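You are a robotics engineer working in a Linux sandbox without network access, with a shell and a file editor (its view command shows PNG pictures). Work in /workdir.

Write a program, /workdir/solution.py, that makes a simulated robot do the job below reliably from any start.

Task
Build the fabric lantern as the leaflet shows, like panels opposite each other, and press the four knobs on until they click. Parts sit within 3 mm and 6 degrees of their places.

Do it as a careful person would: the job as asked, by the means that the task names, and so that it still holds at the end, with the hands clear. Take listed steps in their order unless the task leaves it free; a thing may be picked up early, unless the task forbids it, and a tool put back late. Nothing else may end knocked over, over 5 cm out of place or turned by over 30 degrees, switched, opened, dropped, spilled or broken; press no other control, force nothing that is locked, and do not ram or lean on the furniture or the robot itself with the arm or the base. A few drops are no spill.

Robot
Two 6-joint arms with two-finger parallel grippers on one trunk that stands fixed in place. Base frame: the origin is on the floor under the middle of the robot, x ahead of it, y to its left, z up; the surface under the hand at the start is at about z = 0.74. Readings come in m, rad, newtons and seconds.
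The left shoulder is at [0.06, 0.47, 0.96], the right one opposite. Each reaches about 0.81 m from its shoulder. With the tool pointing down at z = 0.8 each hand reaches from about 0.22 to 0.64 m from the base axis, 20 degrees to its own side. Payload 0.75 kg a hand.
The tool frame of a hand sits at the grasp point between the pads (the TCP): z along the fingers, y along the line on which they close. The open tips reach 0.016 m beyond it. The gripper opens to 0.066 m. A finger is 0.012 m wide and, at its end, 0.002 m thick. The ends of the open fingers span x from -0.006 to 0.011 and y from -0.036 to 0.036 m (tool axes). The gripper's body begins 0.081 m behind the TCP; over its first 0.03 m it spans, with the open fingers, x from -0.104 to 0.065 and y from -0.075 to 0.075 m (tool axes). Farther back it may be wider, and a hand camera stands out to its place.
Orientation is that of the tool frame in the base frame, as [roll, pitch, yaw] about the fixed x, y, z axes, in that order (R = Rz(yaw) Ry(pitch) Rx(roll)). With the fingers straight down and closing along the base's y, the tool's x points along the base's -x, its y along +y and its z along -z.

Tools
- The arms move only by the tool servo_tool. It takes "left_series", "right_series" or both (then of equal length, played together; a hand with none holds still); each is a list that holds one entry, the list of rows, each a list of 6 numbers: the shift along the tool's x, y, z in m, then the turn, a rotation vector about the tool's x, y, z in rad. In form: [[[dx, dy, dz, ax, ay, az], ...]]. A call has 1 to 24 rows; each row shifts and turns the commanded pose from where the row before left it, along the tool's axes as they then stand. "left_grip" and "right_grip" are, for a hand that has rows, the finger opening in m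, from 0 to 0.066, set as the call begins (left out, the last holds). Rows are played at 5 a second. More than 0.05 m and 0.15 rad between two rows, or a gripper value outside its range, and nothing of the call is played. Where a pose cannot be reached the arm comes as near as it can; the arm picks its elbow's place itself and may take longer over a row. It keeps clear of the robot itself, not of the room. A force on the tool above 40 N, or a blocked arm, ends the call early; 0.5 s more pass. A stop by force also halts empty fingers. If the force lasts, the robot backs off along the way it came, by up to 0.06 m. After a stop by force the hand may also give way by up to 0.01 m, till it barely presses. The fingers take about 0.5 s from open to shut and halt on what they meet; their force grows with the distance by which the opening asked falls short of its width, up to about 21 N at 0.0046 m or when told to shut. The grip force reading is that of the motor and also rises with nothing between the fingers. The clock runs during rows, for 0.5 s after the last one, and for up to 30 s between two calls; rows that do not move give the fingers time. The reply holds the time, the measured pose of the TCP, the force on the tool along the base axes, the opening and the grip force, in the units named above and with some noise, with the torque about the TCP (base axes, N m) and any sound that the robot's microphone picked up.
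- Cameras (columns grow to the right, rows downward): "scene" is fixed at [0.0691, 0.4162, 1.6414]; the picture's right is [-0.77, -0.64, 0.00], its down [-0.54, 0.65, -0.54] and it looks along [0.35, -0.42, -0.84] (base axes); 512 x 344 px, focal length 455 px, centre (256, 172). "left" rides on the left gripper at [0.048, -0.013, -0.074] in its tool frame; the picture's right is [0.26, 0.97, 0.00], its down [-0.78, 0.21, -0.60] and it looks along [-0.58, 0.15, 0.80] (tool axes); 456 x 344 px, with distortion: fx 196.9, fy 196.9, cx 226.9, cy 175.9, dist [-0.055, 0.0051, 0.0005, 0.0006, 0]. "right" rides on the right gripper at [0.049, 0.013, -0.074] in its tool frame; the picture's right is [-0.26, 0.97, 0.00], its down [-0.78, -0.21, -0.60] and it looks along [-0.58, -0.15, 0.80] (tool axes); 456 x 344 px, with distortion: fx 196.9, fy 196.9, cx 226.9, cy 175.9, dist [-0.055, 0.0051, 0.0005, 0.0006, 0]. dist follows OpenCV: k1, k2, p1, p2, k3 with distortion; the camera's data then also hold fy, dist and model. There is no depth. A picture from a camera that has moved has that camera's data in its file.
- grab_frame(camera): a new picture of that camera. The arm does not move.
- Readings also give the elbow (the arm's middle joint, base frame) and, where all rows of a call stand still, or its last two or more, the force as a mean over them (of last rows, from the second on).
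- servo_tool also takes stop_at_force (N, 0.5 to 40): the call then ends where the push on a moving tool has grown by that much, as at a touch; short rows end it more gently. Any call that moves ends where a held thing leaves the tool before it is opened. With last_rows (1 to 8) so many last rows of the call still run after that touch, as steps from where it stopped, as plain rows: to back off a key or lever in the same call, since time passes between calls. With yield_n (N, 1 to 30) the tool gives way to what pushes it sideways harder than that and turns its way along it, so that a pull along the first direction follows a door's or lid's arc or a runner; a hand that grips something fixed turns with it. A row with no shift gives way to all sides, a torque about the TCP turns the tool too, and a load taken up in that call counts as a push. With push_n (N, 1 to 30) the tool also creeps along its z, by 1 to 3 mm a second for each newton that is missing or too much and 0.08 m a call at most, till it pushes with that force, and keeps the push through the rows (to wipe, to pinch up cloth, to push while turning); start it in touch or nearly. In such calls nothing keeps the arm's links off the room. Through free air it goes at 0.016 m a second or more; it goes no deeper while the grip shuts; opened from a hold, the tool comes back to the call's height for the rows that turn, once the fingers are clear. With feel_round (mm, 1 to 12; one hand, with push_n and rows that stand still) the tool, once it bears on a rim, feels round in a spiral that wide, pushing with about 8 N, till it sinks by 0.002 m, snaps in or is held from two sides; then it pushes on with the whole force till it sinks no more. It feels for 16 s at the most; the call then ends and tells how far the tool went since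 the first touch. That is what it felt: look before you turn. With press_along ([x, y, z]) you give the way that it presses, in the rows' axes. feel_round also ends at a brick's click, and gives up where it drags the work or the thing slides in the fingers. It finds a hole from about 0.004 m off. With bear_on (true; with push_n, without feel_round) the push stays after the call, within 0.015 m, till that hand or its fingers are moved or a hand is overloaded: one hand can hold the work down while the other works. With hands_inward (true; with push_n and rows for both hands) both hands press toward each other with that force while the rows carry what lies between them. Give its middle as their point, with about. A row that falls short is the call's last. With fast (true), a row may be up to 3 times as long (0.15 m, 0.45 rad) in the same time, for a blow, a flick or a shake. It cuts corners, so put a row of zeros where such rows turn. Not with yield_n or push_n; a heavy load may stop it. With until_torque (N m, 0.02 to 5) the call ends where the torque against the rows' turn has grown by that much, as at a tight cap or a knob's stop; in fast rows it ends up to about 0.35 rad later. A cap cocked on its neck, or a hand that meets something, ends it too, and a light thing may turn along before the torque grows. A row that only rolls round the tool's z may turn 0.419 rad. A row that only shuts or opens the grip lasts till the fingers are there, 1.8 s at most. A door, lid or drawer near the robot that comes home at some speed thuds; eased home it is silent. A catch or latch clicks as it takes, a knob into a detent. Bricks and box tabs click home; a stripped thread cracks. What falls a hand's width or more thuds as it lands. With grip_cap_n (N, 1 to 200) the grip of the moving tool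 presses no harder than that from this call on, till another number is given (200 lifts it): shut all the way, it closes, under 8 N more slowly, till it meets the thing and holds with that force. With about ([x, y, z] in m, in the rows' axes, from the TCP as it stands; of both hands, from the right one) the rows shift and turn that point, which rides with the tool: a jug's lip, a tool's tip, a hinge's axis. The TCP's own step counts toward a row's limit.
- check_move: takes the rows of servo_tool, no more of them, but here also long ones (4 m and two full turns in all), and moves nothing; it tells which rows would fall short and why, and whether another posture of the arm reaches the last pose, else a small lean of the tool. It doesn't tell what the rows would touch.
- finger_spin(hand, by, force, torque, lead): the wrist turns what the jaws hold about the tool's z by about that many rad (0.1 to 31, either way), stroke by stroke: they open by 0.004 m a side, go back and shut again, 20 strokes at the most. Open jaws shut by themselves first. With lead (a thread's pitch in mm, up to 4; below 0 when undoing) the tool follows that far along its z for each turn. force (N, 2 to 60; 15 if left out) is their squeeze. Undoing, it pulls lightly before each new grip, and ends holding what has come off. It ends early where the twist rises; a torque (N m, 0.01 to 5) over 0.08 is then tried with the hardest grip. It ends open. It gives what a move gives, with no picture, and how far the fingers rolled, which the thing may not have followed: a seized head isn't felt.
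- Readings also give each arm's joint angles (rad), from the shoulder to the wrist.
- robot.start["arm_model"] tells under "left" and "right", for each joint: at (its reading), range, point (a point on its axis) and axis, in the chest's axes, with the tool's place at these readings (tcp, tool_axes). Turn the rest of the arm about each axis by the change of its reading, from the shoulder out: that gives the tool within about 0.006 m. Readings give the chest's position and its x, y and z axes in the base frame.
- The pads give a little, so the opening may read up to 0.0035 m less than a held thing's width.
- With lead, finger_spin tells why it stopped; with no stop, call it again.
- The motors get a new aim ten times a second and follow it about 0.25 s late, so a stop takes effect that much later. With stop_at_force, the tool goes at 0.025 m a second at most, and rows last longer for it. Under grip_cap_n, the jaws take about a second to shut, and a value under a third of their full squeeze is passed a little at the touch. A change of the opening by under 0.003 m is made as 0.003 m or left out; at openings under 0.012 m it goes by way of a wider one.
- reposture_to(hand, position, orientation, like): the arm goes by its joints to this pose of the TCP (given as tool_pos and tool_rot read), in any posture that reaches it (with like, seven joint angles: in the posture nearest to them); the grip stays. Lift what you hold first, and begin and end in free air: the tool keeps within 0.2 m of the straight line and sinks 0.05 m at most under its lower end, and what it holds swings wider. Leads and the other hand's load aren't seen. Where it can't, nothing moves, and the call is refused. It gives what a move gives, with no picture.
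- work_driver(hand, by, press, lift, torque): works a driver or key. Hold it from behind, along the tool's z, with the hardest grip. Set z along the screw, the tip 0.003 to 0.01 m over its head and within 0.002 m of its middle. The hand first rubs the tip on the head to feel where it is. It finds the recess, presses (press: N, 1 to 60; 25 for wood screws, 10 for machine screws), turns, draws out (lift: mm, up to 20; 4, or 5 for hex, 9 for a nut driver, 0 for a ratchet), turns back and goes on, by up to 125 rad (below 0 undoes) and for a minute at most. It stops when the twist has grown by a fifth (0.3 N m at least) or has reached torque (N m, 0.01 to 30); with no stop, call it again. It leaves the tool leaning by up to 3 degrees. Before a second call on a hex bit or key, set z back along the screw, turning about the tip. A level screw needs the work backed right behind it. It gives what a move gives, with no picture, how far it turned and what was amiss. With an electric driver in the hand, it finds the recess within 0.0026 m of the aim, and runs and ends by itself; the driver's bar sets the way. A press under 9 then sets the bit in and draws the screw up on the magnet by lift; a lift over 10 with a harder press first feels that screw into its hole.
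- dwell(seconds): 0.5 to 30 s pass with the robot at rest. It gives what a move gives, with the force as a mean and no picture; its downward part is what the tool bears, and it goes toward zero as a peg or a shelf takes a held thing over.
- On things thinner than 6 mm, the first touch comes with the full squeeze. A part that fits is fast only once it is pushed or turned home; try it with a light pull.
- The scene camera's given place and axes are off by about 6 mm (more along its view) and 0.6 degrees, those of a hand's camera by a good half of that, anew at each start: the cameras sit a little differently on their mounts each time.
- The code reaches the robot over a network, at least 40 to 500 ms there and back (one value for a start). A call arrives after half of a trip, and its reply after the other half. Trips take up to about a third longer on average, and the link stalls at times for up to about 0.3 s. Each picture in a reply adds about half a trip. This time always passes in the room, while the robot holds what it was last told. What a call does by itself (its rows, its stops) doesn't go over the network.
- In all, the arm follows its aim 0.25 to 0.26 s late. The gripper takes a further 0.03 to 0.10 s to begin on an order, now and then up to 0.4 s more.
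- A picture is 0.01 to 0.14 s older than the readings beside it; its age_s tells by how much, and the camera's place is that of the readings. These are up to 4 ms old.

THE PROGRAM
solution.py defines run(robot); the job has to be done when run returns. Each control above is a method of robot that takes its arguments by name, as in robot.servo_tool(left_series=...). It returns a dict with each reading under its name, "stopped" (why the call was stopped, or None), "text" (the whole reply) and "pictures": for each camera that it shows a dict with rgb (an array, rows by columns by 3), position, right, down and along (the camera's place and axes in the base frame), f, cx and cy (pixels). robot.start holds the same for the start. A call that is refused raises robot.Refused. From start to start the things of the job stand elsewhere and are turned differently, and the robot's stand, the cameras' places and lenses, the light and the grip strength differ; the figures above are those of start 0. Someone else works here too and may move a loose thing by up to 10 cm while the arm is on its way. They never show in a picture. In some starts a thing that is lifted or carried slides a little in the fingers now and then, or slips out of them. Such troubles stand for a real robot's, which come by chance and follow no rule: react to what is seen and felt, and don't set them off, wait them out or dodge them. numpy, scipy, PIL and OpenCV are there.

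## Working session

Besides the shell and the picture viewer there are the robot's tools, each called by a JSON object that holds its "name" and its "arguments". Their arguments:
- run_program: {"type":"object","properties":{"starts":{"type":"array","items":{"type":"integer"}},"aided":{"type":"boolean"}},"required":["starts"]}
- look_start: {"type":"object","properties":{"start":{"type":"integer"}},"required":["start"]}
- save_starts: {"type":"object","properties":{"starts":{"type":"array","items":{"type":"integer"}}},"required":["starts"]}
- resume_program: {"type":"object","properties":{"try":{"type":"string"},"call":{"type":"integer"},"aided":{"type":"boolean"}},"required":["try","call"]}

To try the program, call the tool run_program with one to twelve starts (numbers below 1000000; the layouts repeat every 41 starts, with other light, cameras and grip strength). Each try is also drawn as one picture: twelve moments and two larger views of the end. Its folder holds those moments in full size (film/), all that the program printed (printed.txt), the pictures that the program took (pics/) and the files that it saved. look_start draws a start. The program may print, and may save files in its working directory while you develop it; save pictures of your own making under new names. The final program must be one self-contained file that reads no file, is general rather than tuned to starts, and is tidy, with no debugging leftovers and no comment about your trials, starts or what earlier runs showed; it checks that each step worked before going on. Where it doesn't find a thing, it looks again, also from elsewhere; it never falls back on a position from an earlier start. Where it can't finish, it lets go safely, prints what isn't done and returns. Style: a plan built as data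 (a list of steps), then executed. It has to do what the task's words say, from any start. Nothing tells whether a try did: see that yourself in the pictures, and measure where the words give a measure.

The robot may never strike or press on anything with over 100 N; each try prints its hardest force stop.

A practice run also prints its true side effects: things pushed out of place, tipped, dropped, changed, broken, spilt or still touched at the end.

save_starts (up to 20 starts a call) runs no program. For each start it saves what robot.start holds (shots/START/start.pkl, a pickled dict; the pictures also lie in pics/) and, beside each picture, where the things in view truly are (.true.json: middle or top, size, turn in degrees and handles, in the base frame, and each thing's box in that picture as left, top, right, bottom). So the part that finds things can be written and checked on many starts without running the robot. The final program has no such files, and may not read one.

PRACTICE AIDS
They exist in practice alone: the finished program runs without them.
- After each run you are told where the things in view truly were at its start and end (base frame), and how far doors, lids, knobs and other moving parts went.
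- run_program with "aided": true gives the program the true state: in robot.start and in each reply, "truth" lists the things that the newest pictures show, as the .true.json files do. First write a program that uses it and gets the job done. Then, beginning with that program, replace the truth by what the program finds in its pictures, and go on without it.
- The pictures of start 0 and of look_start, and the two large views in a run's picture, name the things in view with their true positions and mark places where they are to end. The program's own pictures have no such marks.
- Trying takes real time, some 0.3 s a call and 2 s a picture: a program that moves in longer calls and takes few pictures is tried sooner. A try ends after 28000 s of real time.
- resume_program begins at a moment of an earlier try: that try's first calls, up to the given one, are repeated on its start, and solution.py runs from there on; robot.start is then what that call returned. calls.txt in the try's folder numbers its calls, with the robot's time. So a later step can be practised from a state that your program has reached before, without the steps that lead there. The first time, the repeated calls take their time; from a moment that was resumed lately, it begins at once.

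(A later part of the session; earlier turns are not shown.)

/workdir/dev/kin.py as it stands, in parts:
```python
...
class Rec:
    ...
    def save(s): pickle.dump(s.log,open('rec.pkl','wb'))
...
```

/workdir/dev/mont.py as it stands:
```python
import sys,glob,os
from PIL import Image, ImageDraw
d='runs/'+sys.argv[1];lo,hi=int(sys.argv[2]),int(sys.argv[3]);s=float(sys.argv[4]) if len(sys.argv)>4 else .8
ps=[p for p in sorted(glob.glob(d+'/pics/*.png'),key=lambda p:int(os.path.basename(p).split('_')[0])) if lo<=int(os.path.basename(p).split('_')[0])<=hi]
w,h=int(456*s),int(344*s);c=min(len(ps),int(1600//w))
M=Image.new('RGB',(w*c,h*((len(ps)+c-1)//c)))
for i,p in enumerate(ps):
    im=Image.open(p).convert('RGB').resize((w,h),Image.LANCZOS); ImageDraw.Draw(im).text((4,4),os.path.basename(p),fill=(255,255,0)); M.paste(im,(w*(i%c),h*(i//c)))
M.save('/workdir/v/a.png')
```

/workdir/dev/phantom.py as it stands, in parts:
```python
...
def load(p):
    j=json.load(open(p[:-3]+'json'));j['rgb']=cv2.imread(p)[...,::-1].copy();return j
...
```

View /workdir/v/a.png

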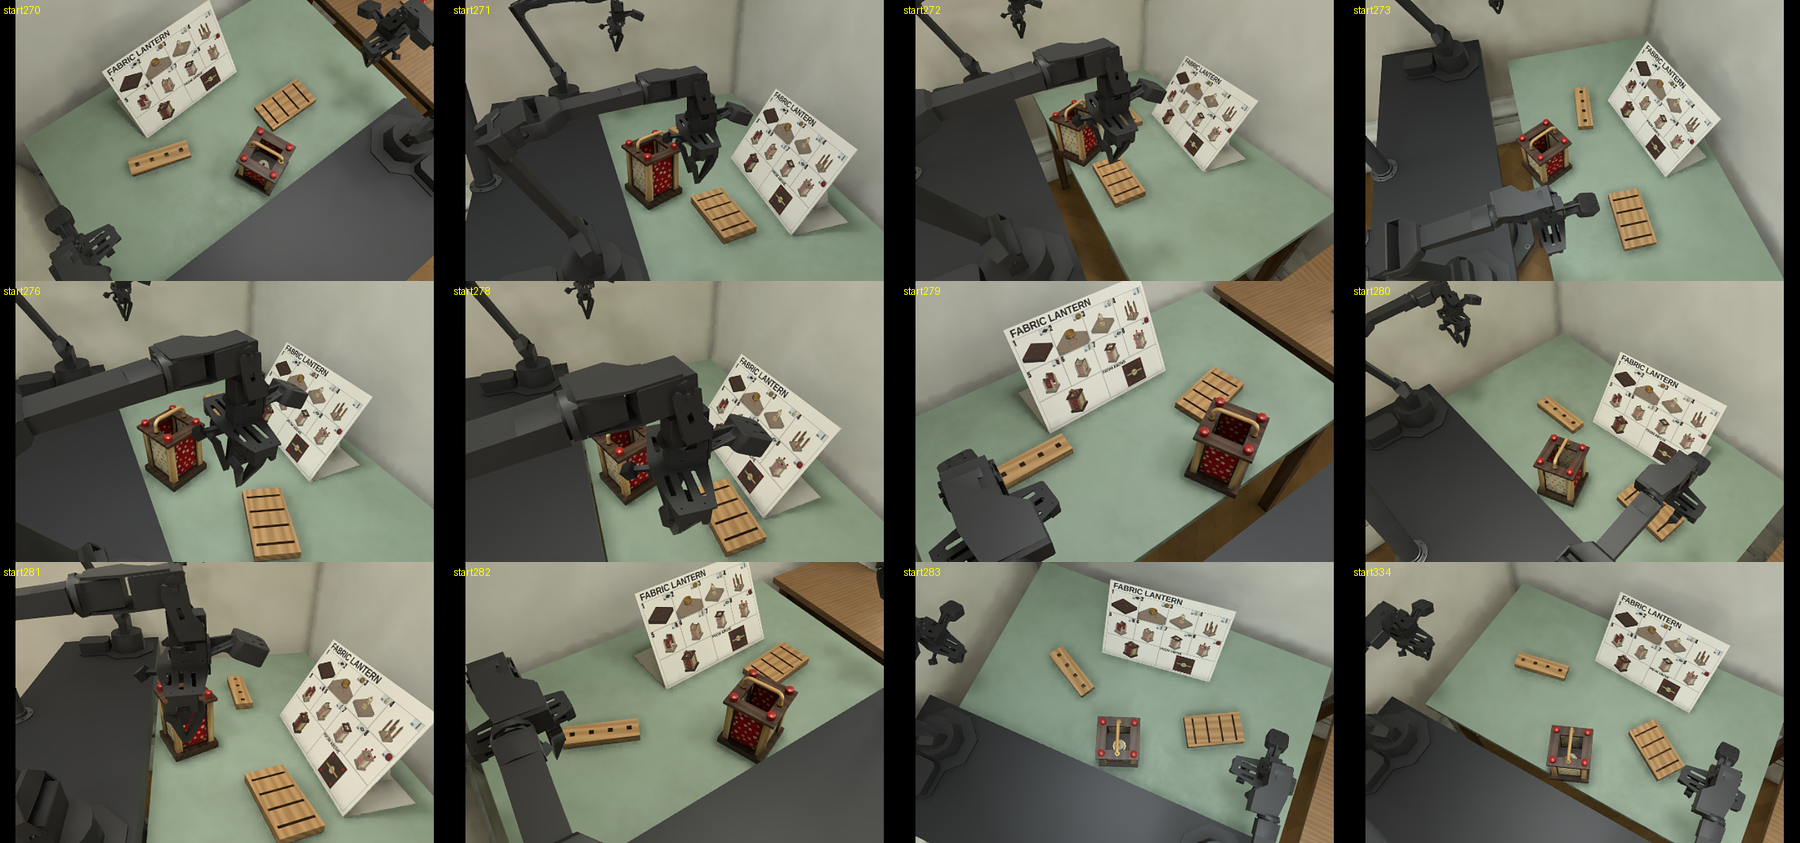

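View /tmp/ends_0.png

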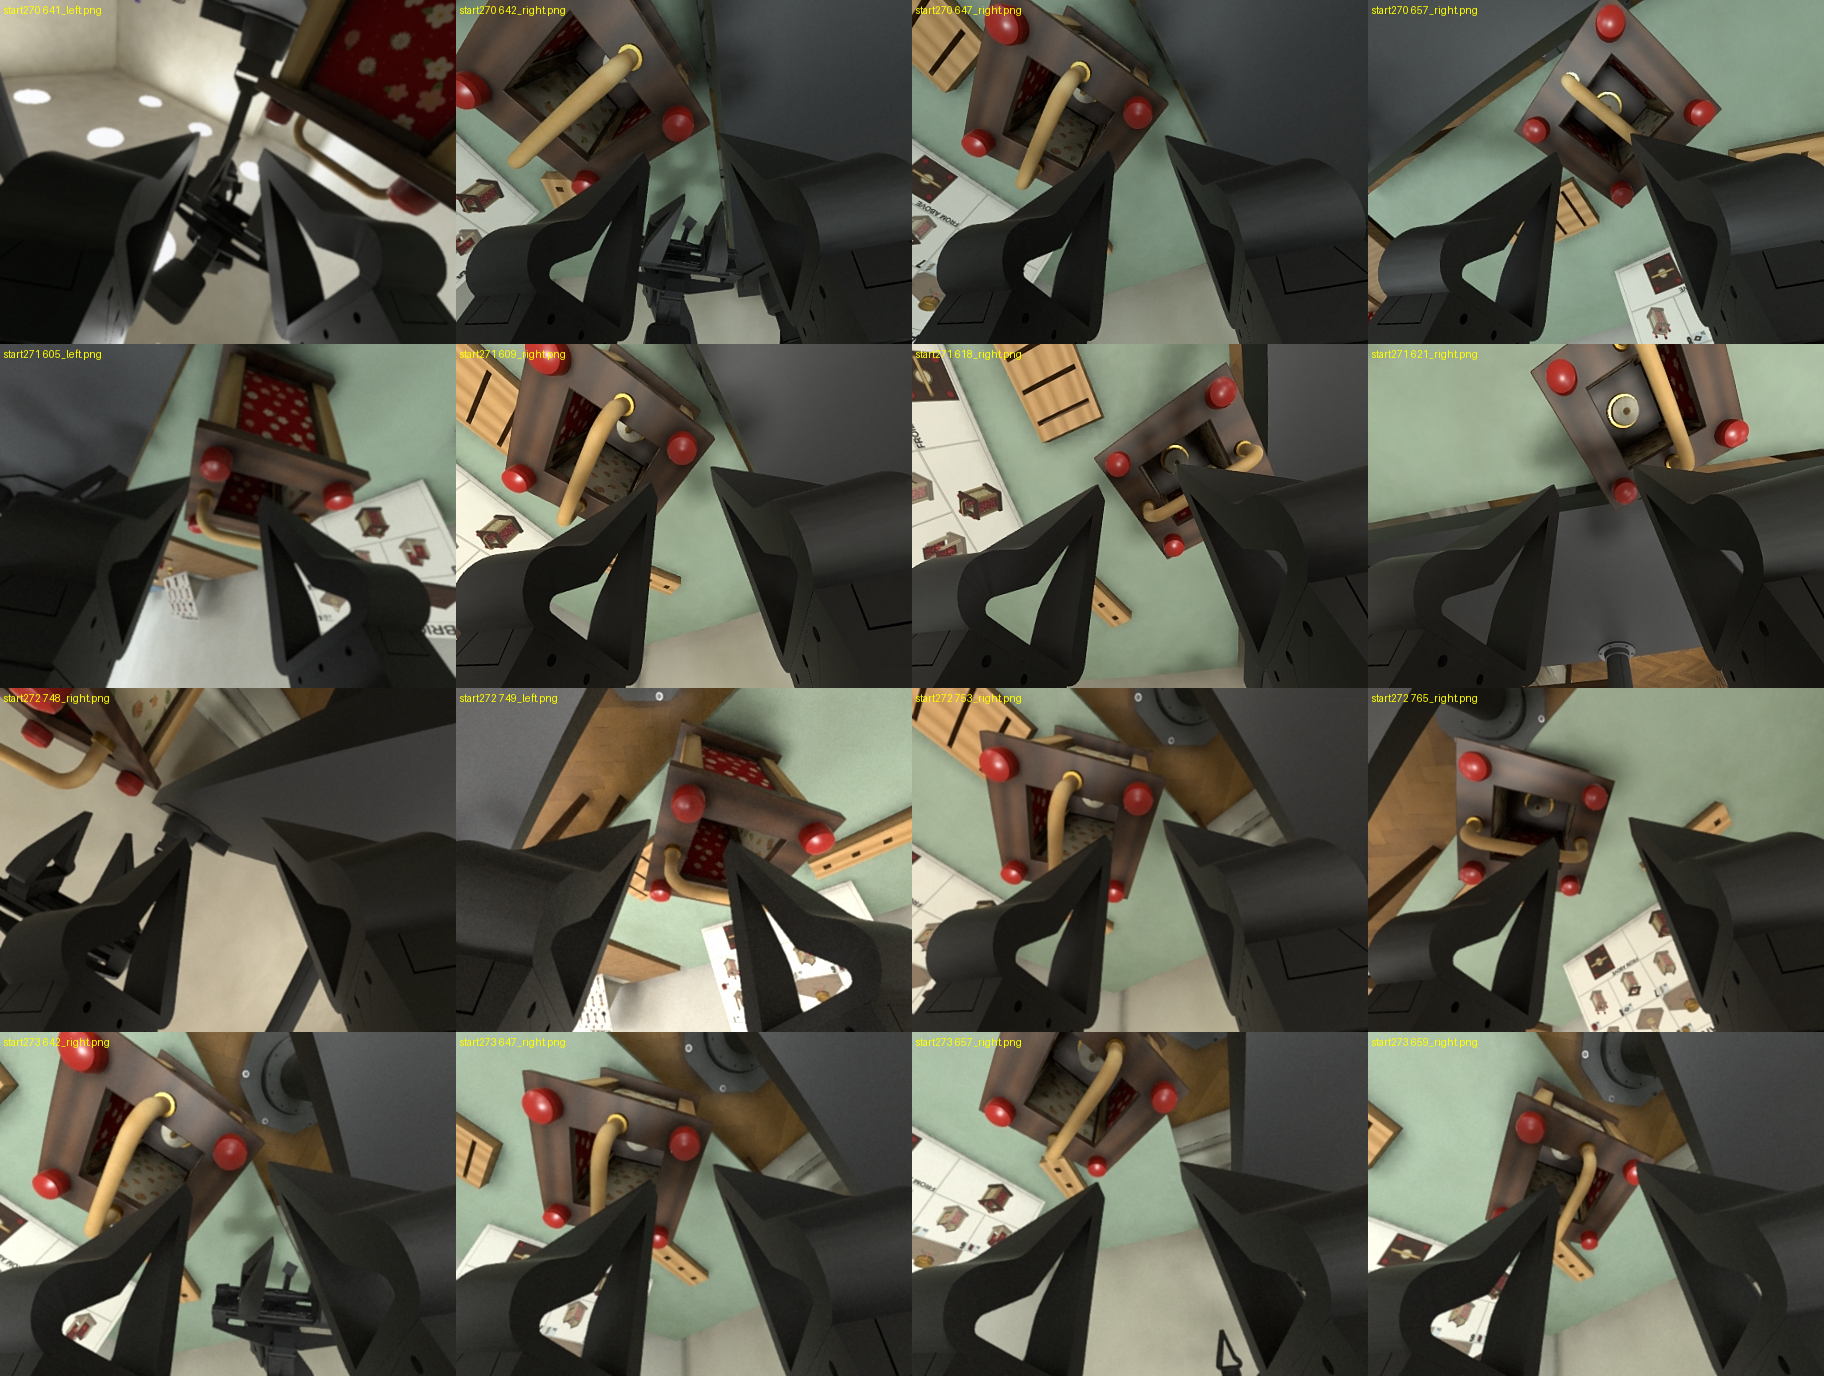

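{"name": "run_program", "arguments": {"starts": [284,285,286,287,288,289,290,291,292,294,295,296]}}

```text
start 284: the program ran to its end; ended at 1034 s after 571 calls; force stops 0; side effects: none; picture: runs/061_start284/film.png
truly, at the start (base frame, m): lantern base middle [0.561, -0.032, 0.752], turned 150.0 degrees; brass candle cup middle [0.335, 0.023, 0.75], turned -128.0 degrees; battery candle middle [0.458, 0.1, 0.769], turned 64.0 degrees; grooved post middle [0.682, 0.29, 0.835], turned 140.0 degrees; red lantern panel middle [0.582, -0.3, 0.815], turned -6.0 degrees; grooved post middle [0.649, 0.25, 0.835], turned 50.0 degrees; cream lantern panel middle [0.577, -0.342, 0.815], turned -6.0 degrees; grooved post middle [0.616, 0.21, 0.835], turned 50.0 degrees; red lantern panel middle [0.572, -0.39, 0.815], turned -6.0 degrees; grooved post middle [0.583, 0.17, 0.835], turned 140.0 degrees; cream lantern panel middle [0.567, -0.444, 0.815], turned -6.0 degrees; lantern top frame middle [0.396, 0.236, 0.768], turned 46.0 degrees; red knob middle [0.53, -0.184, 0.749], turned 62.0 degrees; red knob middle [0.439, -0.162, 0.749], turned 68.0 degrees; red knob middle [0.336, -0.159, 0.749], turned 174.0 degrees; red knob middle [0.391, -0.106, 0.749], turned -153.0 degrees
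truly, at the end (base frame, m): lantern base middle [0.35, -0.076, 0.752], turned 117.0 degrees; grooved post middle [0.417, -0.098, 0.835], turned 117.0 degrees; red lantern panel middle [0.327, -0.031, 0.833], turned 27.0 degrees; grooved post middle [0.327, -0.143, 0.835], turned 26.0 degrees; cream lantern panel middle [0.394, -0.053, 0.833], turned 117.0 degrees; grooved post middle [0.282, -0.053, 0.835], turned -64.0 degrees; red lantern panel middle [0.372, -0.12, 0.833], turned 27.0 degrees; grooved post middle [0.372, -0.008, 0.835], turned -154.0 degrees; cream lantern panel middle [0.305, -0.098, 0.833], turned 117.0 degrees; lantern top frame middle [0.349, -0.075, 0.932], turned -153.0 degrees; red knob middle [0.417, -0.098, 0.923], turned 124.0 degrees; red knob middle [0.372, -0.008, 0.923], turned 97.0 degrees; red knob middle [0.327, -0.143, 0.923], turned -154.0 degrees; red knob middle [0.282, -0.053, 0.923], turned -102.0 degrees; panel block middle [0.574, -0.369, 0.752], turned -96.0 degrees
The lantern is built.

start 285: the program ran to its end; ended at 1004 s after 534 calls; force stops 0; side effects: none; picture: runs/061_start285/film.png
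truly, at the start (base frame, m): lantern base middle [0.461, -0.066, 0.752], turned -95.0 degrees; brass candle cup middle [0.59, -0.104, 0.75], turned -9.0 degrees; battery candle middle [0.33, -0.056, 0.769], turned -107.0 degrees; grooved post middle [0.544, 0.278, 0.835], turned -175.0 degrees; red lantern panel middle [0.514, -0.311, 0.815], turned 14.0 degrees; grooved post middle [0.549, 0.227, 0.835], turned 95.0 degrees; cream lantern panel middle [0.525, -0.352, 0.815], turned 14.0 degrees; grooved post middle [0.554, 0.175, 0.835], turned 95.0 degrees; red lantern panel middle [0.537, -0.398, 0.815], turned 14.0 degrees; grooved post middle [0.558, 0.123, 0.835], turned -175.0 degrees; cream lantern panel middle [0.55, -0.451, 0.815], turned 14.0 degrees; lantern top frame middle [0.406, 0.133, 0.768], turned 168.0 degrees; red knob middle [0.274, 0.089, 0.749], turned 112.0 degrees; red knob middle [0.361, -0.242, 0.749], turned 69.0 degrees; red knob middle [0.338, -0.162, 0.749], turned 61.0 degrees; red knob middle [0.445, -0.215, 0.749], turned -142.0 degrees
truly, at the end (base frame, m): lantern base middle [0.293, -0.075, 0.752], turned -69.0 degrees; grooved post middle [0.322, -0.01, 0.835], turned -159.0 degrees; red lantern panel middle [0.275, -0.029, 0.833], turned 21.0 degrees; grooved post middle [0.229, -0.047, 0.836], turned -69.0 degrees; cream lantern panel middle [0.34, -0.056, 0.833], turned 111.0 degrees; grooved post middle [0.265, -0.14, 0.835], turned 21.0 degrees; red lantern panel middle [0.311, -0.122, 0.833], turned 21.0 degrees; grooved post middle [0.358, -0.103, 0.836], turned 111.0 degrees; cream lantern panel middle [0.247, -0.093, 0.833], turned 111.0 degrees; lantern top frame middle [0.293, -0.075, 0.932], turned 22.0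 degrees; red knob middle [0.228, -0.047, 0.923], turned 166.0 degrees; red knob middle [0.265, -0.14, 0.923], turned 103.0 degrees; red knob middle [0.322, -0.01, 0.923], turned 71.0 degrees; red knob middle [0.358, -0.104, 0.923], turned -94.0 degrees; panel block middle [0.531, -0.378, 0.752], turned -76.0 degrees
The lantern is built.

start 286: the program ran to its end; ended at 935 s after 508 calls; force stops 0; side effects: none; picture: runs/061_start286/film.png
truly, at the start (base frame, m): lantern base middle [0.418, -0.08, 0.752], turned 152.0 degrees; brass candle cup middle [0.244, -0.095, 0.75], turned 158.0 degrees; battery candle middle [0.278, -0.212, 0.769], turned -73.0 degrees; red lantern panel middle [0.509, -0.276, 0.815], turned -31.0 degrees; grooved post middle [0.535, 0.253, 0.835], turned 72.0 degrees; cream lantern panel middle [0.487, -0.311, 0.815], turned -31.0 degrees; grooved post middle [0.518, 0.204, 0.835], turned 72.0 degrees; red lantern panel middle [0.462, -0.352, 0.815], turned -31.0 degrees; grooved post middle [0.502, 0.154, 0.835], turned 162.0 degrees; cream lantern panel middle [0.434, -0.399, 0.815], turned -31.0 degrees; lantern top frame middle [0.318, 0.278, 0.768], turned 12.0 degrees; red knob middle [0.344, -0.205, 0.749], turned 50.0 degrees; red knob middle [0.423, 0.165, 0.749], turned 144.0 degrees; red knob middle [0.553, 0.016, 0.749], turned 98.0 degrees; red knob middle [0.278, -0.301, 0.749], turned 166.0 degrees; panel block middle [0.473, -0.335, 0.752], turned -121.0 degrees
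truly, at the end (base frame, m): lantern base middle [0.289, -0.074, 0.752], turned 112.0 degrees; grooved post middle [0.317, -0.009, 0.835], turned -158.0 degrees; red lantern panel middle [0.271, -0.027, 0.833], turned 22.0 degrees; grooved post middle [0.224, -0.046, 0.835], turned -68.0 degrees; cream lantern panel middle [0.335, -0.055, 0.833], turned 112.0 degrees; grooved post middle [0.261, -0.139, 0.835], turned 23.0 degrees; red lantern panel middle [0.308, -0.12, 0.833], turned 22.0 degrees; grooved post middle [0.354, -0.101, 0.836], turned 112.0 degrees; cream lantern panel middle [0.242, -0.092, 0.833], turned 112.0 degrees; lantern top frame middle [0.289, -0.074, 0.932], turned -158.0 degrees; red knob middle [0.261, -0.139, 0.923], turned -169.0 degrees; red knob middle [0.317, -0.009, 0.923], turned 131.0 degrees; red knob middle [0.224, -0.046, 0.923], turned 75.0 degrees; panel block middle [0.473, -0.335, 0.752], turned -121.0 degrees
The lantern is built.

start 287: the program ran to its end; ended at 969 s after 531 calls; force stops 0; side effects: none; picture: runs/061_start287/film.png
truly, at the start (base frame, m): lantern base middle [0.305, -0.102, 0.752], turned -2.0 degrees; brass candle cup middle [0.335, 0.053, 0.75], turned 78.0 degrees; battery candle middle [0.493, -0.084, 0.769], turned 92.0 degrees; grooved post middle [0.518, 0.323, 0.835], turned 174.0 degrees; red lantern panel middle [0.44, -0.256, 0.815], turned -16.0 degrees; grooved post middle [0.513, 0.271, 0.835], turned 84.0 degrees; cream lantern panel middle [0.429, -0.296, 0.815], turned -16.0 degrees; grooved post middle [0.507, 0.219, 0.835], turned 84.0 degrees; red lantern panel middle [0.416, -0.342, 0.815], turned -16.0 degrees; grooved post middle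 [0.502, 0.168, 0.835], turned 174.0 degrees; cream lantern panel middle [0.401, -0.395, 0.815], turned -16.0 degrees; lantern top frame middle [0.291, 0.261, 0.768], turned -20.0 degrees; red knob middle [0.261, 0.048, 0.749], turned -30.0 degrees; red knob middle [0.412, 0.026, 0.749], turned -135.0 degrees; red knob middle [0.538, -0.03, 0.749], turned -31.0 degrees; panel block middle [0.421, -0.322, 0.752], turned -106.0 degrees
truly, at the end (base frame, m): lantern base middle [0.285, -0.063, 0.752], turned 22.0 degrees; grooved post middle [0.35, -0.09, 0.835], turned 112.0 degrees; red lantern panel middle [0.266, -0.017, 0.833], turned 22.0 degrees; grooved post middle [0.258, -0.128, 0.835], turned 22.0 degrees; cream lantern panel middle [0.331, -0.043, 0.833], turned 113.0 degrees; grooved post middle [0.22, -0.036, 0.835], turned -68.0 degrees; red lantern panel middle [0.304, -0.109, 0.833], turned 23.0 degrees; grooved post middle [0.312, 0.002, 0.835], turned -158.0 degrees; cream lantern panel middle [0.239, -0.082, 0.833], turned 112.0 degrees; lantern top frame middle [0.285, -0.063, 0.932], turned -158.0 degrees; red knob middle [0.258, -0.128, 0.923], turned 58.0 degrees; red knob middle [0.312, 0.002, 0.923], turned -125.0 degrees; red knob middle [0.22, -0.036, 0.923], turned -62.0 degrees; red knob middle [0.35, -0.09, 0.923], turned -65.0 degrees; panel block middle [0.421, -0.322, 0.752], turned -106.0 degrees; post block middle [0.509, 0.246, 0.752], turned -96.0 degrees
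The lantern is built.

start 288: the program ran to its end; ended at 1022 s after 551 calls; force stops 0; side effects: none; picture: runs/061_start288/film.png
truly, at the start (base frame, m): lantern base middle [0.573, -0.004, 0.752], turned -155.0 degrees; brass candle cup middle [0.342, -0.187, 0.75], turned -90.0 degrees; battery candle middle [0.393, -0.363, 0.769], turned -171.0 degrees; grooved post middle [0.597, 0.301, 0.835], turned -178.0 degrees; red lantern panel middle [0.539, -0.263, 0.815], turned 4.0 degrees; grooved post middle [0.598, 0.249, 0.835], turned 92.0 degrees; cream lantern panel middle [0.541, -0.304, 0.815], turned 4.0 degrees; grooved post middle [0.6, 0.197, 0.835], turned 92.0 degrees; red lantern panel middle [0.544, -0.352, 0.815], turned 4.0 degrees; grooved post middle [0.602, 0.145, 0.835], turned -178.0 degrees; cream lantern panel middle [0.548, -0.406, 0.815], turned 4.0 degrees; lantern top frame middle [0.44, 0.257, 0.768], turned -20.0 degrees; red knob middle [0.442, 0.048, 0.749], turned -119.0 degrees; red knob middle [0.437, -0.053, 0.749], turned 135.0 degrees; red knob middle [0.595, -0.192, 0.749], turned -137.0 degrees; red knob middle [0.429, 0.13, 0.749], turned -138.0 degrees
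truly, at the end (base frame, m): lantern base middle [0.348, -0.069, 0.752], turned -154.0 degrees; battery candle middle [0.347, -0.07, 0.79], turned -175.0 degrees; grooved post middle [0.371, -0.002, 0.835], turned -154.0 degrees; red lantern panel middle [0.326, -0.024, 0.833], turned 26.0 degrees; grooved post middle [0.281, -0.046, 0.835], turned -64.0 degrees; cream lantern panel middle [0.392, -0.047, 0.833], turned 116.0 degrees; grooved post middle [0.325, -0.136, 0.835], turned 26.0 degrees; red lantern panel middle [0.369, -0.114, 0.833], turned 26.0 degrees; grooved post middle [0.415, -0.092, 0.835], turned 116.0 degrees; cream lantern panel middle [0.303, -0.091, 0.833], turned 116.0 degrees; lantern top frame middle [0.348, -0.069, 0.932], turned -154.0 degrees; red knob middle [0.281, -0.046, 0.923], turned -174.0 degrees; red knob middle [0.325, -0.136, 0.923], turned 158.0 degrees; red knob middle [0.415, -0.092, 0.923], turned -167.0 degrees; red knob middle [0.371, -0.002, 0.923], turned -151.0 degrees; panel block middle [0.543, -0.331, 0.752], turned -86.0 degrees
The lantern is built.

start 289: the program ran to its end; ended at 1283 s after 712 calls; force stops 0; side effects: none; picture: runs/061_start289/film.png
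truly, at the start (base frame, m): lantern base middle [0.439, -0.079, 0.752], turned -96.0 degrees; brass candle cup middle [0.335, -0.245, 0.75], turned -40.0 degrees; battery candle middle [0.463, 0.061, 0.769], turned -67.0 degrees; grooved post middle [0.492, 0.34, 0.835], turned 175.0 degrees; red lantern panel middle [0.505, -0.264, 0.815], turned -23.0 degrees; grooved post middle [0.487, 0.288, 0.835], turned 85.0 degrees; cream lantern panel middle [0.489, -0.302, 0.815], turned -23.0 degrees; grooved post middle [0.483, 0.236, 0.835], turned 85.0 degrees; red lantern panel middle [0.471, -0.347, 0.815], turned -23.0 degrees; grooved post middle [0.479, 0.185, 0.835], turned 175.0 degrees; cream lantern panel middle [0.45, -0.397, 0.815], turned -23.0 degrees; lantern top frame middle [0.343, 0.265, 0.768], turned 98.0 degrees; red knob middle [0.268, -0.088, 0.749], turned 69.0 degrees; red knob middle [0.33, 0.008, 0.749], turned 72.0 degrees; red knob middle [0.304, 0.06, 0.749], turned 112.0 degrees; red knob middle [0.417, 0.127, 0.749], turned -89.0 degrees
truly, at the end (base frame, m): lantern base middle [0.291, -0.072, 0.752], turned -69.0 degrees; grooved post middle [0.32, -0.007, 0.835], turned -159.0 degrees; red lantern panel middle [0.273, -0.025, 0.833], turned 21.0 degrees; grooved post middle [0.227, -0.044, 0.836], turned -69.0 degrees; cream lantern panel middle [0.338, -0.054, 0.833], turned 111.0 degrees; grooved post middle [0.263, -0.137, 0.835], turned 21.0 degrees; red lantern panel middle [0.309, -0.119, 0.833], turned 21.0 degrees; grooved post middle [0.356, -0.101, 0.836], turned 111.0 degrees; cream lantern panel middle [0.245, -0.091, 0.833], turned 111.0 degrees; lantern top frame middle [0.291, -0.072, 0.932], turned -159.0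 degrees; red knob middle [0.32, -0.007, 0.923], turned 142.0 degrees; red knob middle [0.263, -0.137, 0.923], turned 74.0 degrees; red knob middle [0.227, -0.044, 0.923], turned -119.0 degrees; panel block middle [0.479, -0.327, 0.752], turned -113.0 degrees; post block middle [0.484, 0.263, 0.752], turned -94.0 degrees
set the cup into the base: the cup slipped out of the fingers
The lantern is built.

start 290: the program ran to its end; ended at 1086 s after 534 calls; force stops 0; side effects: none; picture: runs/061_start290/film.png
truly, at the start (base frame, m): lantern base middle [0.311, -0.286, 0.752], turned 9.0 degrees; brass candle cup middle [0.522, -0.069, 0.75], turned 32.0 degrees; battery candle middle [0.606, 0.076, 0.769], turned 21.0 degrees; grooved post middle [0.567, 0.379, 0.835], turned -168.0 degrees; red lantern panel middle [0.558, -0.185, 0.815], turned -29.0 degrees; grooved post middle [0.578, 0.328, 0.835], turned 102.0 degrees; cream lantern panel middle [0.538, -0.222, 0.815], turned -29.0 degrees; grooved post middle [0.588, 0.277, 0.835], turned 102.0 degrees; red lantern panel middle [0.515, -0.264, 0.815], turned -29.0 degrees; grooved post middle [0.598, 0.226, 0.835], turned -168.0 degrees; cream lantern panel middle [0.488, -0.311, 0.815], turned -29.0 degrees; lantern top frame middle [0.489, 0.06, 0.768], turned 92.0 degrees; red knob middle [0.469, 0.215, 0.749], turned -141.0 degrees; red knob middle [0.367, 0.046, 0.749], turned -74.0 degrees; red knob middle [0.36, 0.102, 0.749], turned 68.0 degrees; red knob middle [0.432, 0.367, 0.749], turned -69.0 degrees
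truly, at the end (base frame, m): lantern base middle [0.298, -0.072, 0.752], turned 23.0 degrees; grooved post middle [0.326, -0.007, 0.835], turned -158.0 degrees; red lantern panel middle [0.28, -0.026, 0.833], turned 22.0 degrees; grooved post middle [0.233, -0.045, 0.835], turned -67.0 degrees; cream lantern panel middle [0.344, -0.053, 0.833], turned 112.0 degrees; grooved post middle [0.271, -0.138, 0.835], turned 23.0 degrees; red lantern panel middle [0.318, -0.119, 0.833], turned 22.0 degrees; grooved post middle [0.364, -0.1, 0.835], turned 113.0 degrees; lantern top frame middle [0.298, -0.072, 0.932], turned 22.0 degrees; red knob middle [0.326, -0.007, 0.923], turned -168.0 degrees; red knob middle [0.364, -0.1, 0.923], turned -26.0 degrees; red knob middle [0.233, -0.045, 0.923], turned 60.0 degrees; red knob middle [0.271, -0.138, 0.923], turned 58.0 degrees
The lantern is built.

start 291: the program ran to its end; ended at 1115 s after 593 calls; force stops 0; side effects: none; picture: runs/061_start291/film.png
truly, at the start (base frame, m): lantern base middle [0.506, -0.028, 0.752], turned 104.0 degrees; brass candle cup middle [0.362, -0.092, 0.75], turned 8.0 degrees; battery candle middle [0.241, -0.029, 0.769], turned -20.0 degrees; grooved post middle [0.54, 0.309, 0.835], turned 170.0 degrees; red lantern panel middle [0.481, -0.291, 0.815], turned 8.0 degrees; grooved post middle [0.532, 0.258, 0.835], turned 80.0 degrees; cream lantern panel middle [0.487, -0.332, 0.815], turned 8.0 degrees; grooved post middle [0.523, 0.206, 0.835], turned 80.0 degrees; red lantern panel middle [0.493, -0.379, 0.815], turned 8.0 degrees; grooved post middle [0.515, 0.155, 0.835], turned 170.0 degrees; cream lantern panel middle [0.501, -0.433,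 0.815], turned 8.0 degrees; lantern top frame middle [0.309, 0.165, 0.768], turned 73.0 degrees; red knob middle [0.317, -0.029, 0.749], turned 123.0 degrees; red knob middle [0.304, -0.088, 0.749], turned -49.0 degrees; red knob middle [0.482, -0.143, 0.749], turned 93.0 degrees; red knob middle [0.444, 0.096, 0.749], turned -167.0 degrees
truly, at the end (base frame, m): lantern base middle [0.29, -0.074, 0.752], turned 110.0 degrees; grooved post middle [0.354, -0.103, 0.835], turned 111.0 degrees; red lantern panel middle [0.272, -0.026, 0.833], turned 20.0 degrees; grooved post middle [0.26, -0.138, 0.835], turned 21.0 degrees; cream lantern panel middle [0.336, -0.056, 0.833], turned 111.0 degrees; grooved post middle [0.225, -0.044, 0.835], turned -70.0 degrees; red lantern panel middle [0.307, -0.12, 0.833], turned 20.0 degrees; grooved post middle [0.319, -0.009, 0.835], turned -161.0 degrees; cream lantern panel middle [0.242, -0.091, 0.833], turned 110.0 degrees; lantern top frame middle [0.289, -0.074, 0.932], turned -159.0 degrees; red knob middle [0.319, -0.009, 0.923], turned 102.0 degrees; red knob middle [0.26, -0.138, 0.923], turned -4.0 degrees; red knob middle [0.354, -0.103, 0.923], turned 154.0 degrees; red knob middle [0.225, -0.044, 0.923], turned 166.0 degrees; panel block middle [0.49, -0.359, 0.752], turned -82.0 degrees
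The lantern is built.

start 292: the program ran to its end; ended at 1053 s after 536 calls; force stops 0; side effects: none; picture: runs/061_start292/film.png
truly, at the start (base frame, m): lantern base middle [0.523, -0.056, 0.752], turned -33.0 degrees; brass candle cup middle [0.455, -0.555, 0.75], turned 87.0 degrees; battery candle middle [0.286, -0.132, 0.769], turned 151.0 degrees; grooved post middle [0.577, 0.26, 0.835], turned -170.0 degrees; red lantern panel middle [0.452, -0.291, 0.815], turned 1.0 degrees; grooved post middle [0.586, 0.209, 0.835], turned 100.0 degrees; cream lantern panel middle [0.453, -0.333, 0.815], turned 1.0 degrees; grooved post middle [0.595, 0.158, 0.835], turned 100.0 degrees; red lantern panel middle [0.454, -0.381, 0.815], turned 1.0 degrees; grooved post middle [0.605, 0.107, 0.835], turned -170.0 degrees; cream lantern panel middle [0.455, -0.435, 0.815], turned 1.0 degrees; lantern top frame middle [0.437, 0.303, 0.768], turned 13.0 degrees; red knob middle [0.373, 0.057, 0.749], turned -74.0 degrees; red knob middle [0.398, -0.105, 0.749], turned 159.0 degrees; red knob middle [0.273, 0.163, 0.749], turned -140.0 degrees; red knob middle [0.574, -0.226, 0.749], turned -129.0 degrees
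truly, at the end (base frame, m): lantern base middle [0.296, -0.067, 0.752], turned 22.0 degrees; brass candle cup middle [0.295, -0.068, 0.767], turned 96.0 degrees; battery candle middle [0.295, -0.068, 0.79], turned -163.0 degrees; red lantern panel middle [0.276, -0.021, 0.833], turned 22.0 degrees; grooved post middle [0.23, -0.04, 0.835], turned -68.0 degrees; cream lantern panel middle [0.342, -0.048, 0.833], turned 112.0 degrees; grooved post middle [0.268, -0.133, 0.835], turned 23.0 degrees; red lantern panel middle [0.314, -0.114, 0.833], turned 22.0 degrees; grooved post middle [0.361, -0.095, 0.835], turned 112.0 degrees; cream lantern panel middle [0.249, -0.086, 0.833], turned 112.0 degrees; lantern top frame middle [0.296, -0.068, 0.932], turned -158.0 degrees; red knob middle [0.23, -0.04, 0.923], turned 38.0 degrees; red knob middle [0.268, -0.132, 0.923], turned -58.0 degrees; panel block middle [0.453, -0.36, 0.752], turned -89.0 degrees
The lantern is built.

start 294: the program ran to its end; ended at 982 s after 527 calls; force stops 0; side effects: none; picture: runs/061_start294/film.png
truly, at the start (base frame, m): lantern base middle [0.45, -0.047, 0.752], turned -65.0 degrees; brass candle cup middle [0.348, 0.101, 0.75], turned -134.0 degrees; battery candle middle [0.301, -0.015, 0.769], turned 13.0 degrees; grooved post middle [0.516, 0.333, 0.835], turned -167.0 degrees; red lantern panel middle [0.402, -0.231, 0.815], turned -31.0 degrees; grooved post middle [0.528, 0.283, 0.835], turned 103.0 degrees; cream lantern panel middle [0.38, -0.266, 0.815], turned -31.0 degrees; grooved post middle [0.539, 0.232, 0.835], turned 103.0 degrees; red lantern panel middle [0.355, -0.308, 0.815], turned -31.0 degrees; grooved post middle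 [0.551, 0.181, 0.835], turned -167.0 degrees; cream lantern panel middle [0.328, -0.354, 0.815], turned -31.0 degrees; lantern top frame middle [0.301, 0.337, 0.768], turned -72.0 degrees; red knob middle [0.261, -0.073, 0.749], turned 111.0 degrees; red knob middle [0.45, 0.12, 0.749], turned 106.0 degrees; red knob middle [0.213, 0.17, 0.749], turned 142.0 degrees; red knob middle [0.518, 0.085, 0.749], turned -3.0 degrees
truly, at the end (base frame, m): lantern base middle [0.292, -0.069, 0.752], turned -68.0 degrees; grooved post middle [0.357, -0.097, 0.835], turned 112.0 degrees; red lantern panel middle [0.273, -0.023, 0.833], turned 22.0 degrees; grooved post middle [0.264, -0.134, 0.836], turned 21.0 degrees; cream lantern panel middle [0.338, -0.05, 0.833], turned 112.0 degrees; grooved post middle [0.226, -0.041, 0.835], turned -68.0 degrees; red lantern panel middle [0.31, -0.115, 0.833], turned 22.0 degrees; grooved post middle [0.319, -0.004, 0.836], turned -158.0 degrees; cream lantern panel middle [0.245, -0.088, 0.833], turned 112.0 degrees; lantern top frame middle [0.292, -0.069, 0.932], turned 22.0 degrees; red knob middle [0.357, -0.097, 0.923], turned -156.0 degrees; red knob middle [0.319, -0.004, 0.923], turned 91.0 degrees; red knob middle [0.226, -0.041, 0.923], turned -103.0 degrees; red knob middle [0.264, -0.134, 0.923], turned -38.0 degrees; panel block middle [0.366, -0.29, 0.752], turned -121.0 degrees
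The lantern is built.

start 295: the program ran to its end; ended at 1121 s after 660 calls; force stops 0; side effects: none; picture: runs/061_start295/film.png
truly, at the start (base frame, m): lantern base middle [0.39, -0.084, 0.752], turned -95.0 degrees; brass candle cup middle [0.521, -0.127, 0.75], turned -58.0 degrees; battery candle middle [0.249, -0.197, 0.769], turned 15.0 degrees; grooved post middle [0.501, 0.296, 0.835], turned 172.0 degrees; red lantern panel middle [0.329, -0.29, 0.815], turned -4.0 degrees; grooved post middle [0.494, 0.245, 0.835], turned 82.0 degrees; cream lantern panel middle [0.326, -0.332, 0.815], turned -4.0 degrees; grooved post middle [0.487, 0.193, 0.835], turned 82.0 degrees; red lantern panel middle [0.323, -0.38, 0.815], turned -4.0 degrees; grooved post middle [0.48, 0.142, 0.835], turned 172.0 degrees; cream lantern panel middle [0.319, -0.434, 0.815], turned -4.0 degrees; lantern top frame middle [0.278, 0.272, 0.768], turned -80.0 degrees; red knob middle [0.339, -0.193, 0.749], turned -39.0 degrees; red knob middle [0.239, -0.037, 0.749], turned -141.0 degrees; red knob middle [0.262, 0.019, 0.749], turned -139.0 degrees; red knob middle [0.43, 0.07, 0.749], turned 23.0 degrees
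truly, at the end (base frame, m): lantern base middle [0.293, -0.069, 0.752], turned -69.0 degrees; brass candle cup middle [0.293, -0.07, 0.767], turned -102.0 degrees; battery candle middle [0.292, -0.07, 0.79], turned 14.0 degrees; grooved post middle [0.322, -0.005, 0.836], turned -159.0 degrees; red lantern panel middle [0.274, -0.023, 0.833], turned 21.0 degrees; grooved post middle [0.228, -0.041, 0.836], turned -69.0 degrees; cream lantern panel middle [0.34, -0.052, 0.833], turned 111.0 degrees; grooved post middle [0.265, -0.134, 0.835], turned 21.0 degrees; red lantern panel middle [0.311, -0.116, 0.833], turned 21.0 degrees; grooved post middle [0.358, -0.098, 0.836], turned 111.0 degrees; lantern top frame middle [0.293, -0.069, 0.932], turned 21.0 degrees; red knob middle [0.322, -0.005, 0.923], turned -51.0 degrees; red knob middle [0.358, -0.098, 0.923], turned -178.0 degrees; red knob middle [0.265, -0.134, 0.923], turned -13.0 degrees; red knob middle [0.228, -0.041, 0.923], turned 11.0 degrees; panel block middle [0.324, -0.359, 0.752], turned -94.0 degrees
set the candle into the cup: the candle is not as it was seen
The lantern is built.

start 296: the program ran to its end; ended at 1075 s after 517 calls; force stops 0; side effects: none; picture: runs/061_start296/film.png
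truly, at the start (base frame, m): lantern base middle [0.363, -0.075, 0.752], turned 149.0 degrees; brass candle cup middle [0.228, -0.22, 0.75], turned 106.0 degrees; battery candle middle [0.257, 0.106, 0.769], turned 99.0 degrees; grooved post middle [0.491, 0.346, 0.835], turned 177.0 degrees; red lantern panel middle [0.379, -0.251, 0.815], turned -13.0 degrees; grooved post middle [0.488, 0.294, 0.835], turned 87.0 degrees; cream lantern panel middle [0.37, -0.292, 0.815], turned -13.0 degrees; grooved post middle [0.485, 0.242, 0.835], turned 87.0 degrees; red lantern panel middle [0.359, -0.339, 0.815], turned -13.0 degrees; grooved post middle [0.483, 0.19, 0.835], turned 177.0 degrees; cream lantern panel middle [0.347, -0.392, 0.815], turned -13.0 degrees; lantern top frame middle [0.24, 0.237, 0.768], turned 104.0 degrees; red knob middle [0.427, 0.096, 0.749], turned -143.0 degrees; red knob middle [0.194, 0.041, 0.749], turned -92.0 degrees; red knob middle [0.497, 0.067, 0.749], turned 48.0 degrees; red knob middle [0.506, -0.032, 0.749], turned -82.0 degrees
truly, at the end (base frame, m): lantern base middle [0.285, -0.068, 0.752], turned 111.0 degrees; grooved post middle [0.313, -0.003, 0.835], turned -159.0 degrees; red lantern panel middle [0.267, -0.021, 0.833], turned 21.0 degrees; grooved post middle [0.22, -0.039, 0.836], turned -69.0 degrees; cream lantern panel middle [0.331, -0.049, 0.833], turned 111.0 degrees; grooved post middle [0.257, -0.132, 0.835], turned 22.0 degrees; red lantern panel middle [0.303, -0.114, 0.833], turned 21.0 degrees; grooved post middle [0.35, -0.096, 0.836], turned 112.0 degrees; cream lantern panel middle [0.238, -0.085, 0.833], turned 111.0 degrees; lantern top frame middle [0.285, -0.067, 0.932], turned -159.0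 degrees; red knob middle [0.313, -0.003, 0.923], turned -139.0 degrees; red knob middle [0.22, -0.039, 0.923], turned 12.0 degrees; red knob middle [0.257, -0.132, 0.923], turned -63.0 degrees; panel block middle [0.364, -0.319, 0.752], turned -103.0 degrees; post block middle [0.486, 0.269, 0.752], turned -93.0 degrees
set the cup into the base: there is no way to move the cup
The lantern is built.
```

```bash
cd /workdir; python - <<'EOF'
import glob,os,json
import numpy as np
from PIL import Image, ImageDraw
S=[286,289,292,296,290,295]
M=Image.new('RGB',(380*5,287*6))
for r,s in enumerate(S):
    d=f'runs/061_start{s}'
    ps=sorted(glob.glob(d+'/pics/*t.png'),key=lambda p:int(os.path.basename(p).split('_')[0]))
    if s in (290,295):
        def score(p):
            j=json.load(open(p[:-3]+'json'));v=np.array([.25,-.09,.85])-j['position'];z=v@j['along']
            u,w=197*(v@j['right'])/z,197*(v@j['down'])/z
            return (z>0 and abs(u)<200 and -160<w<-10)*(v@[.93,.37,0])/np.linalg.norm(v)
        ps=sorted(ps[-55:],key=score)
    for c,p in enumerate(ps[-5:]):
        im=Image.open(p).convert('RGB').resize((380,287),Image.LANCZOS); ImageDraw.Draw(im).text((4,4),f'{s} '+os.path.basename(p),fill=(255,255,0)); M.paste(im,(380*c,287*r))
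M.save('v/a.png')
EOF
```

```text
(no output)
```

View /workdir/v/a.png

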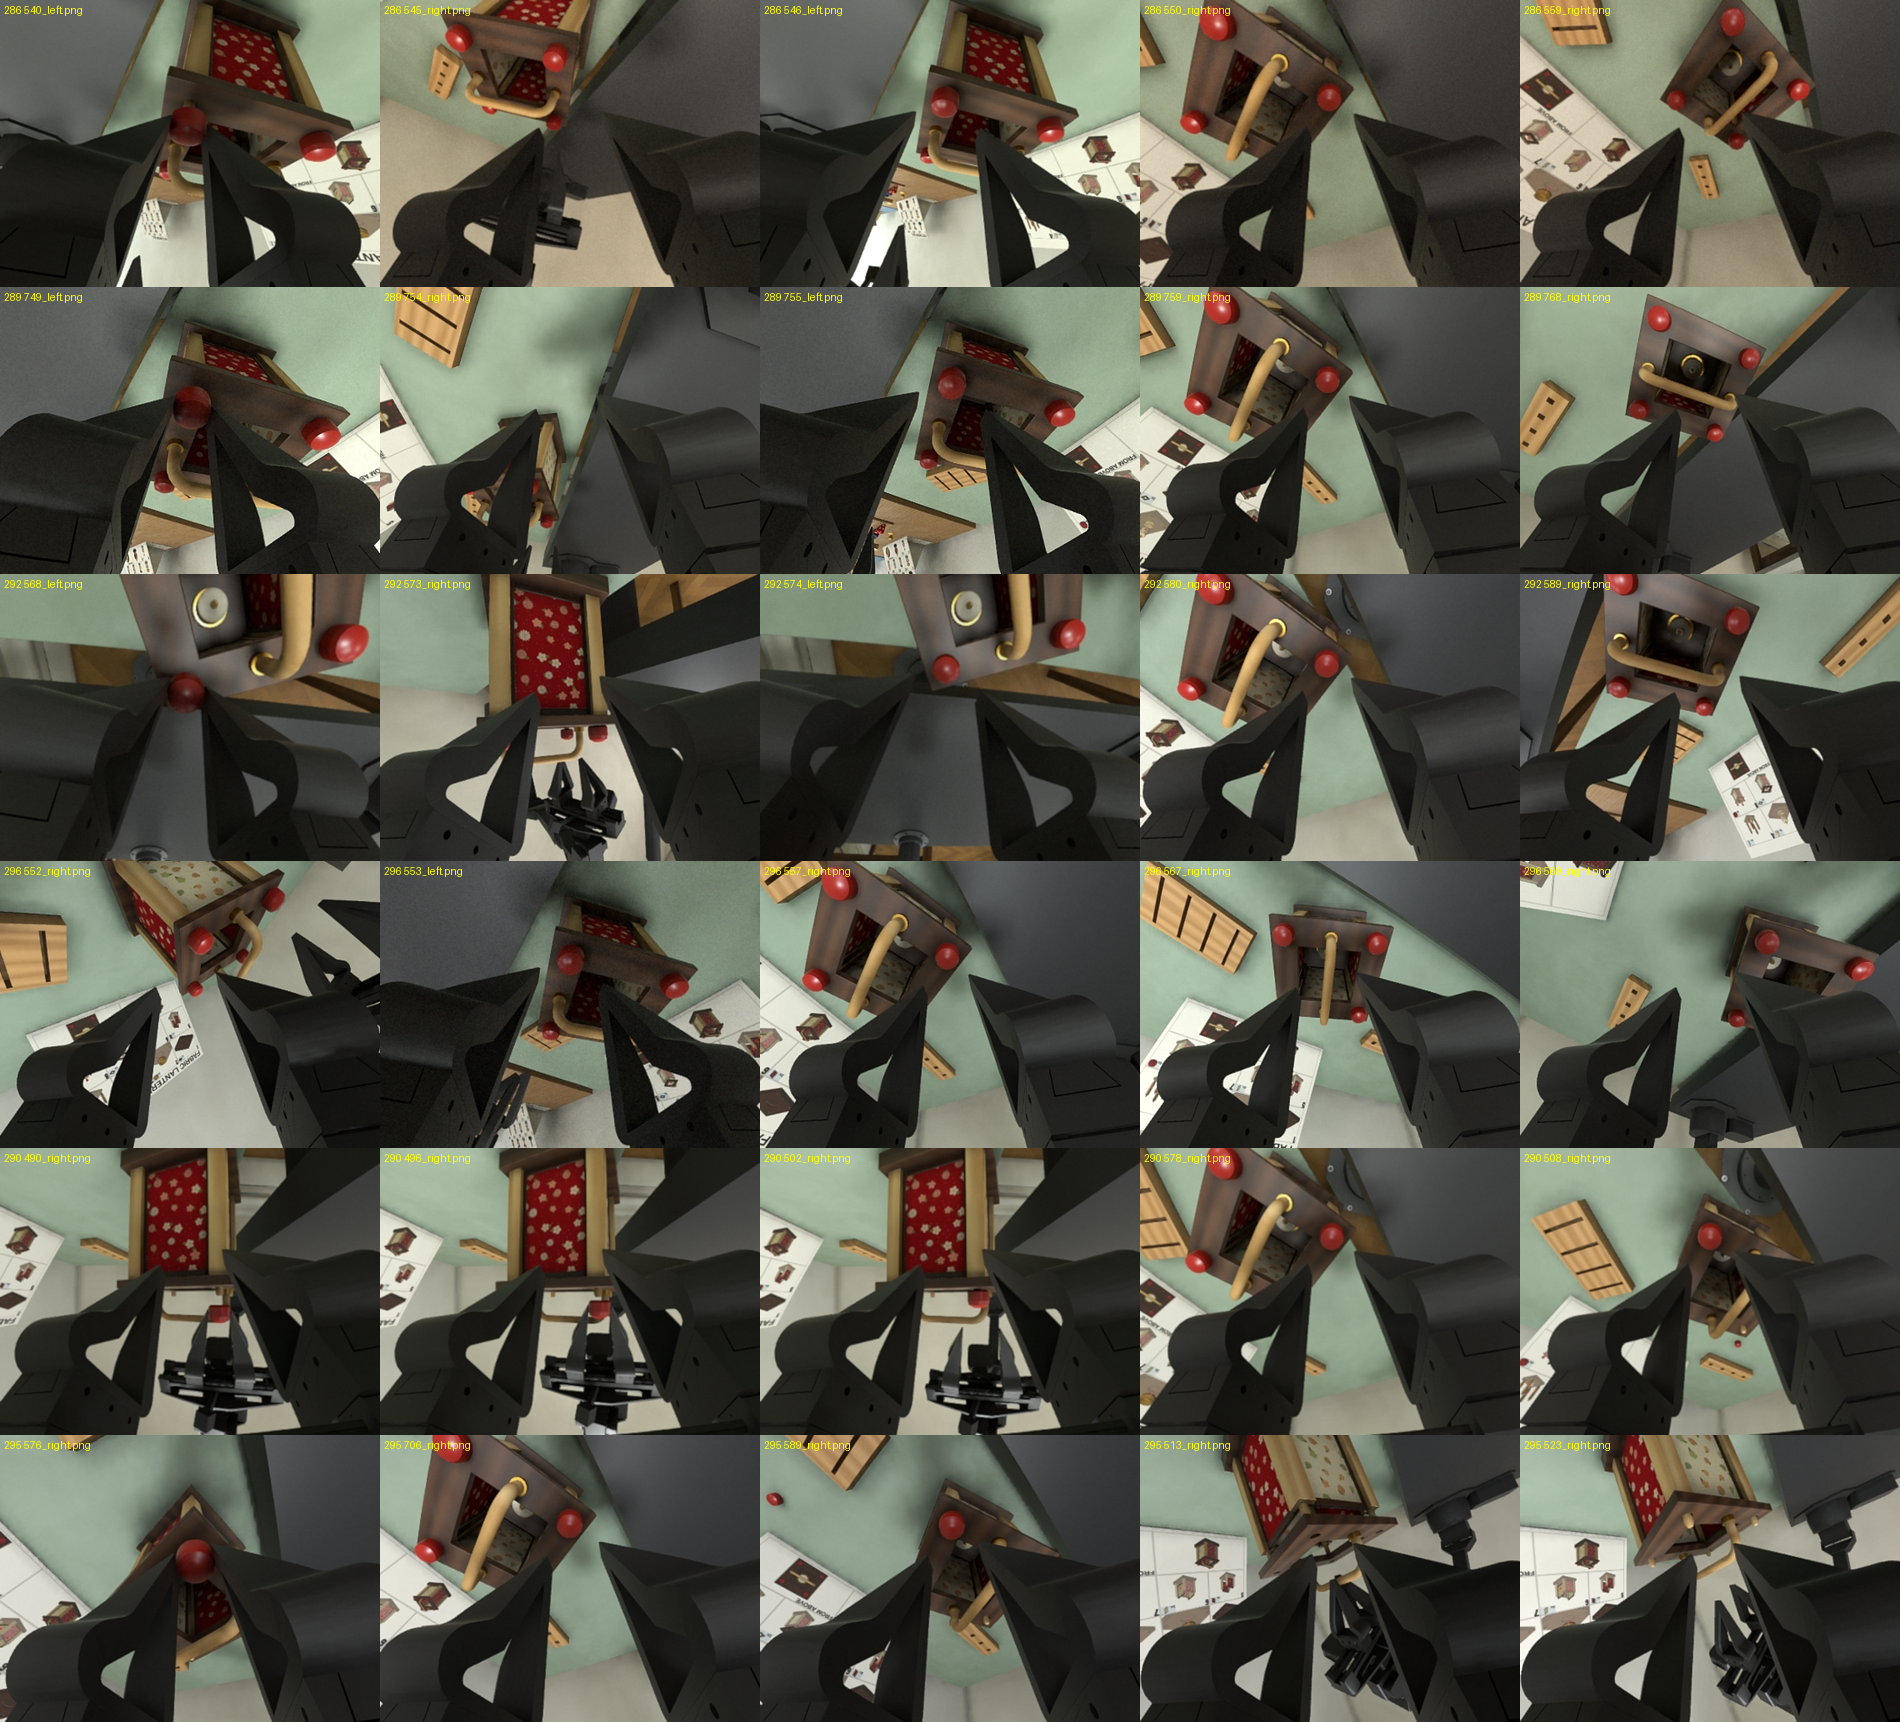

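```bash
cd /workdir; python dev/mont.py 061_start290 415 450 0.85; cmp solution.py dev/final_060.py && cmp solution.py runs/061_start290/solution.py && echo same; grep -n "^import\|^from" solution.py; grep -n -i "open(\|pickle\|imwrite\|truth\|trial\|debug\|print(\|sleep\|start [0-9]\|earlier" solution.py; sed -n 1,14p solution.py
```

```text
same
7:import contextlib
8:import functools
9:import itertools
10:from collections import namedtuple
12:import cv2
13:import numpy as np
14:from numpy.linalg import norm
15:from scipy.optimize import linear_sum_assignment
16:from scipy.sparse.csgraph import dijkstra
17:from scipy.spatial import ConvexHull
18:from scipy.spatial.distance import cdist
19:from scipy.spatial.transform import Rotation
1685:    """The carry that slides the base past the racks to a site, the earlier the better, or part of the way."""
2302:            print(f"{step.text}: {trouble}")
2311:            print("Not done: " + "; ".join(left.text for left in PLAN[number:-1]))
2313:    print("The lantern is built.")
"""Builds the fabric lantern with two soft arms and their hand cameras.

Every picture is matched against solid models of the parts. One Kalman filter holds the poses of the
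parts together with the errors of the arms and cameras, so looking at the work also calibrates the robot.
The job itself is the list PLAN at the end of this file. Shapes are given in mm, all else in m and rad.
"""
import contextlib
import functools
import itertools
from collections import namedtuple

import cv2
import numpy as np
from numpy.linalg import norm
```

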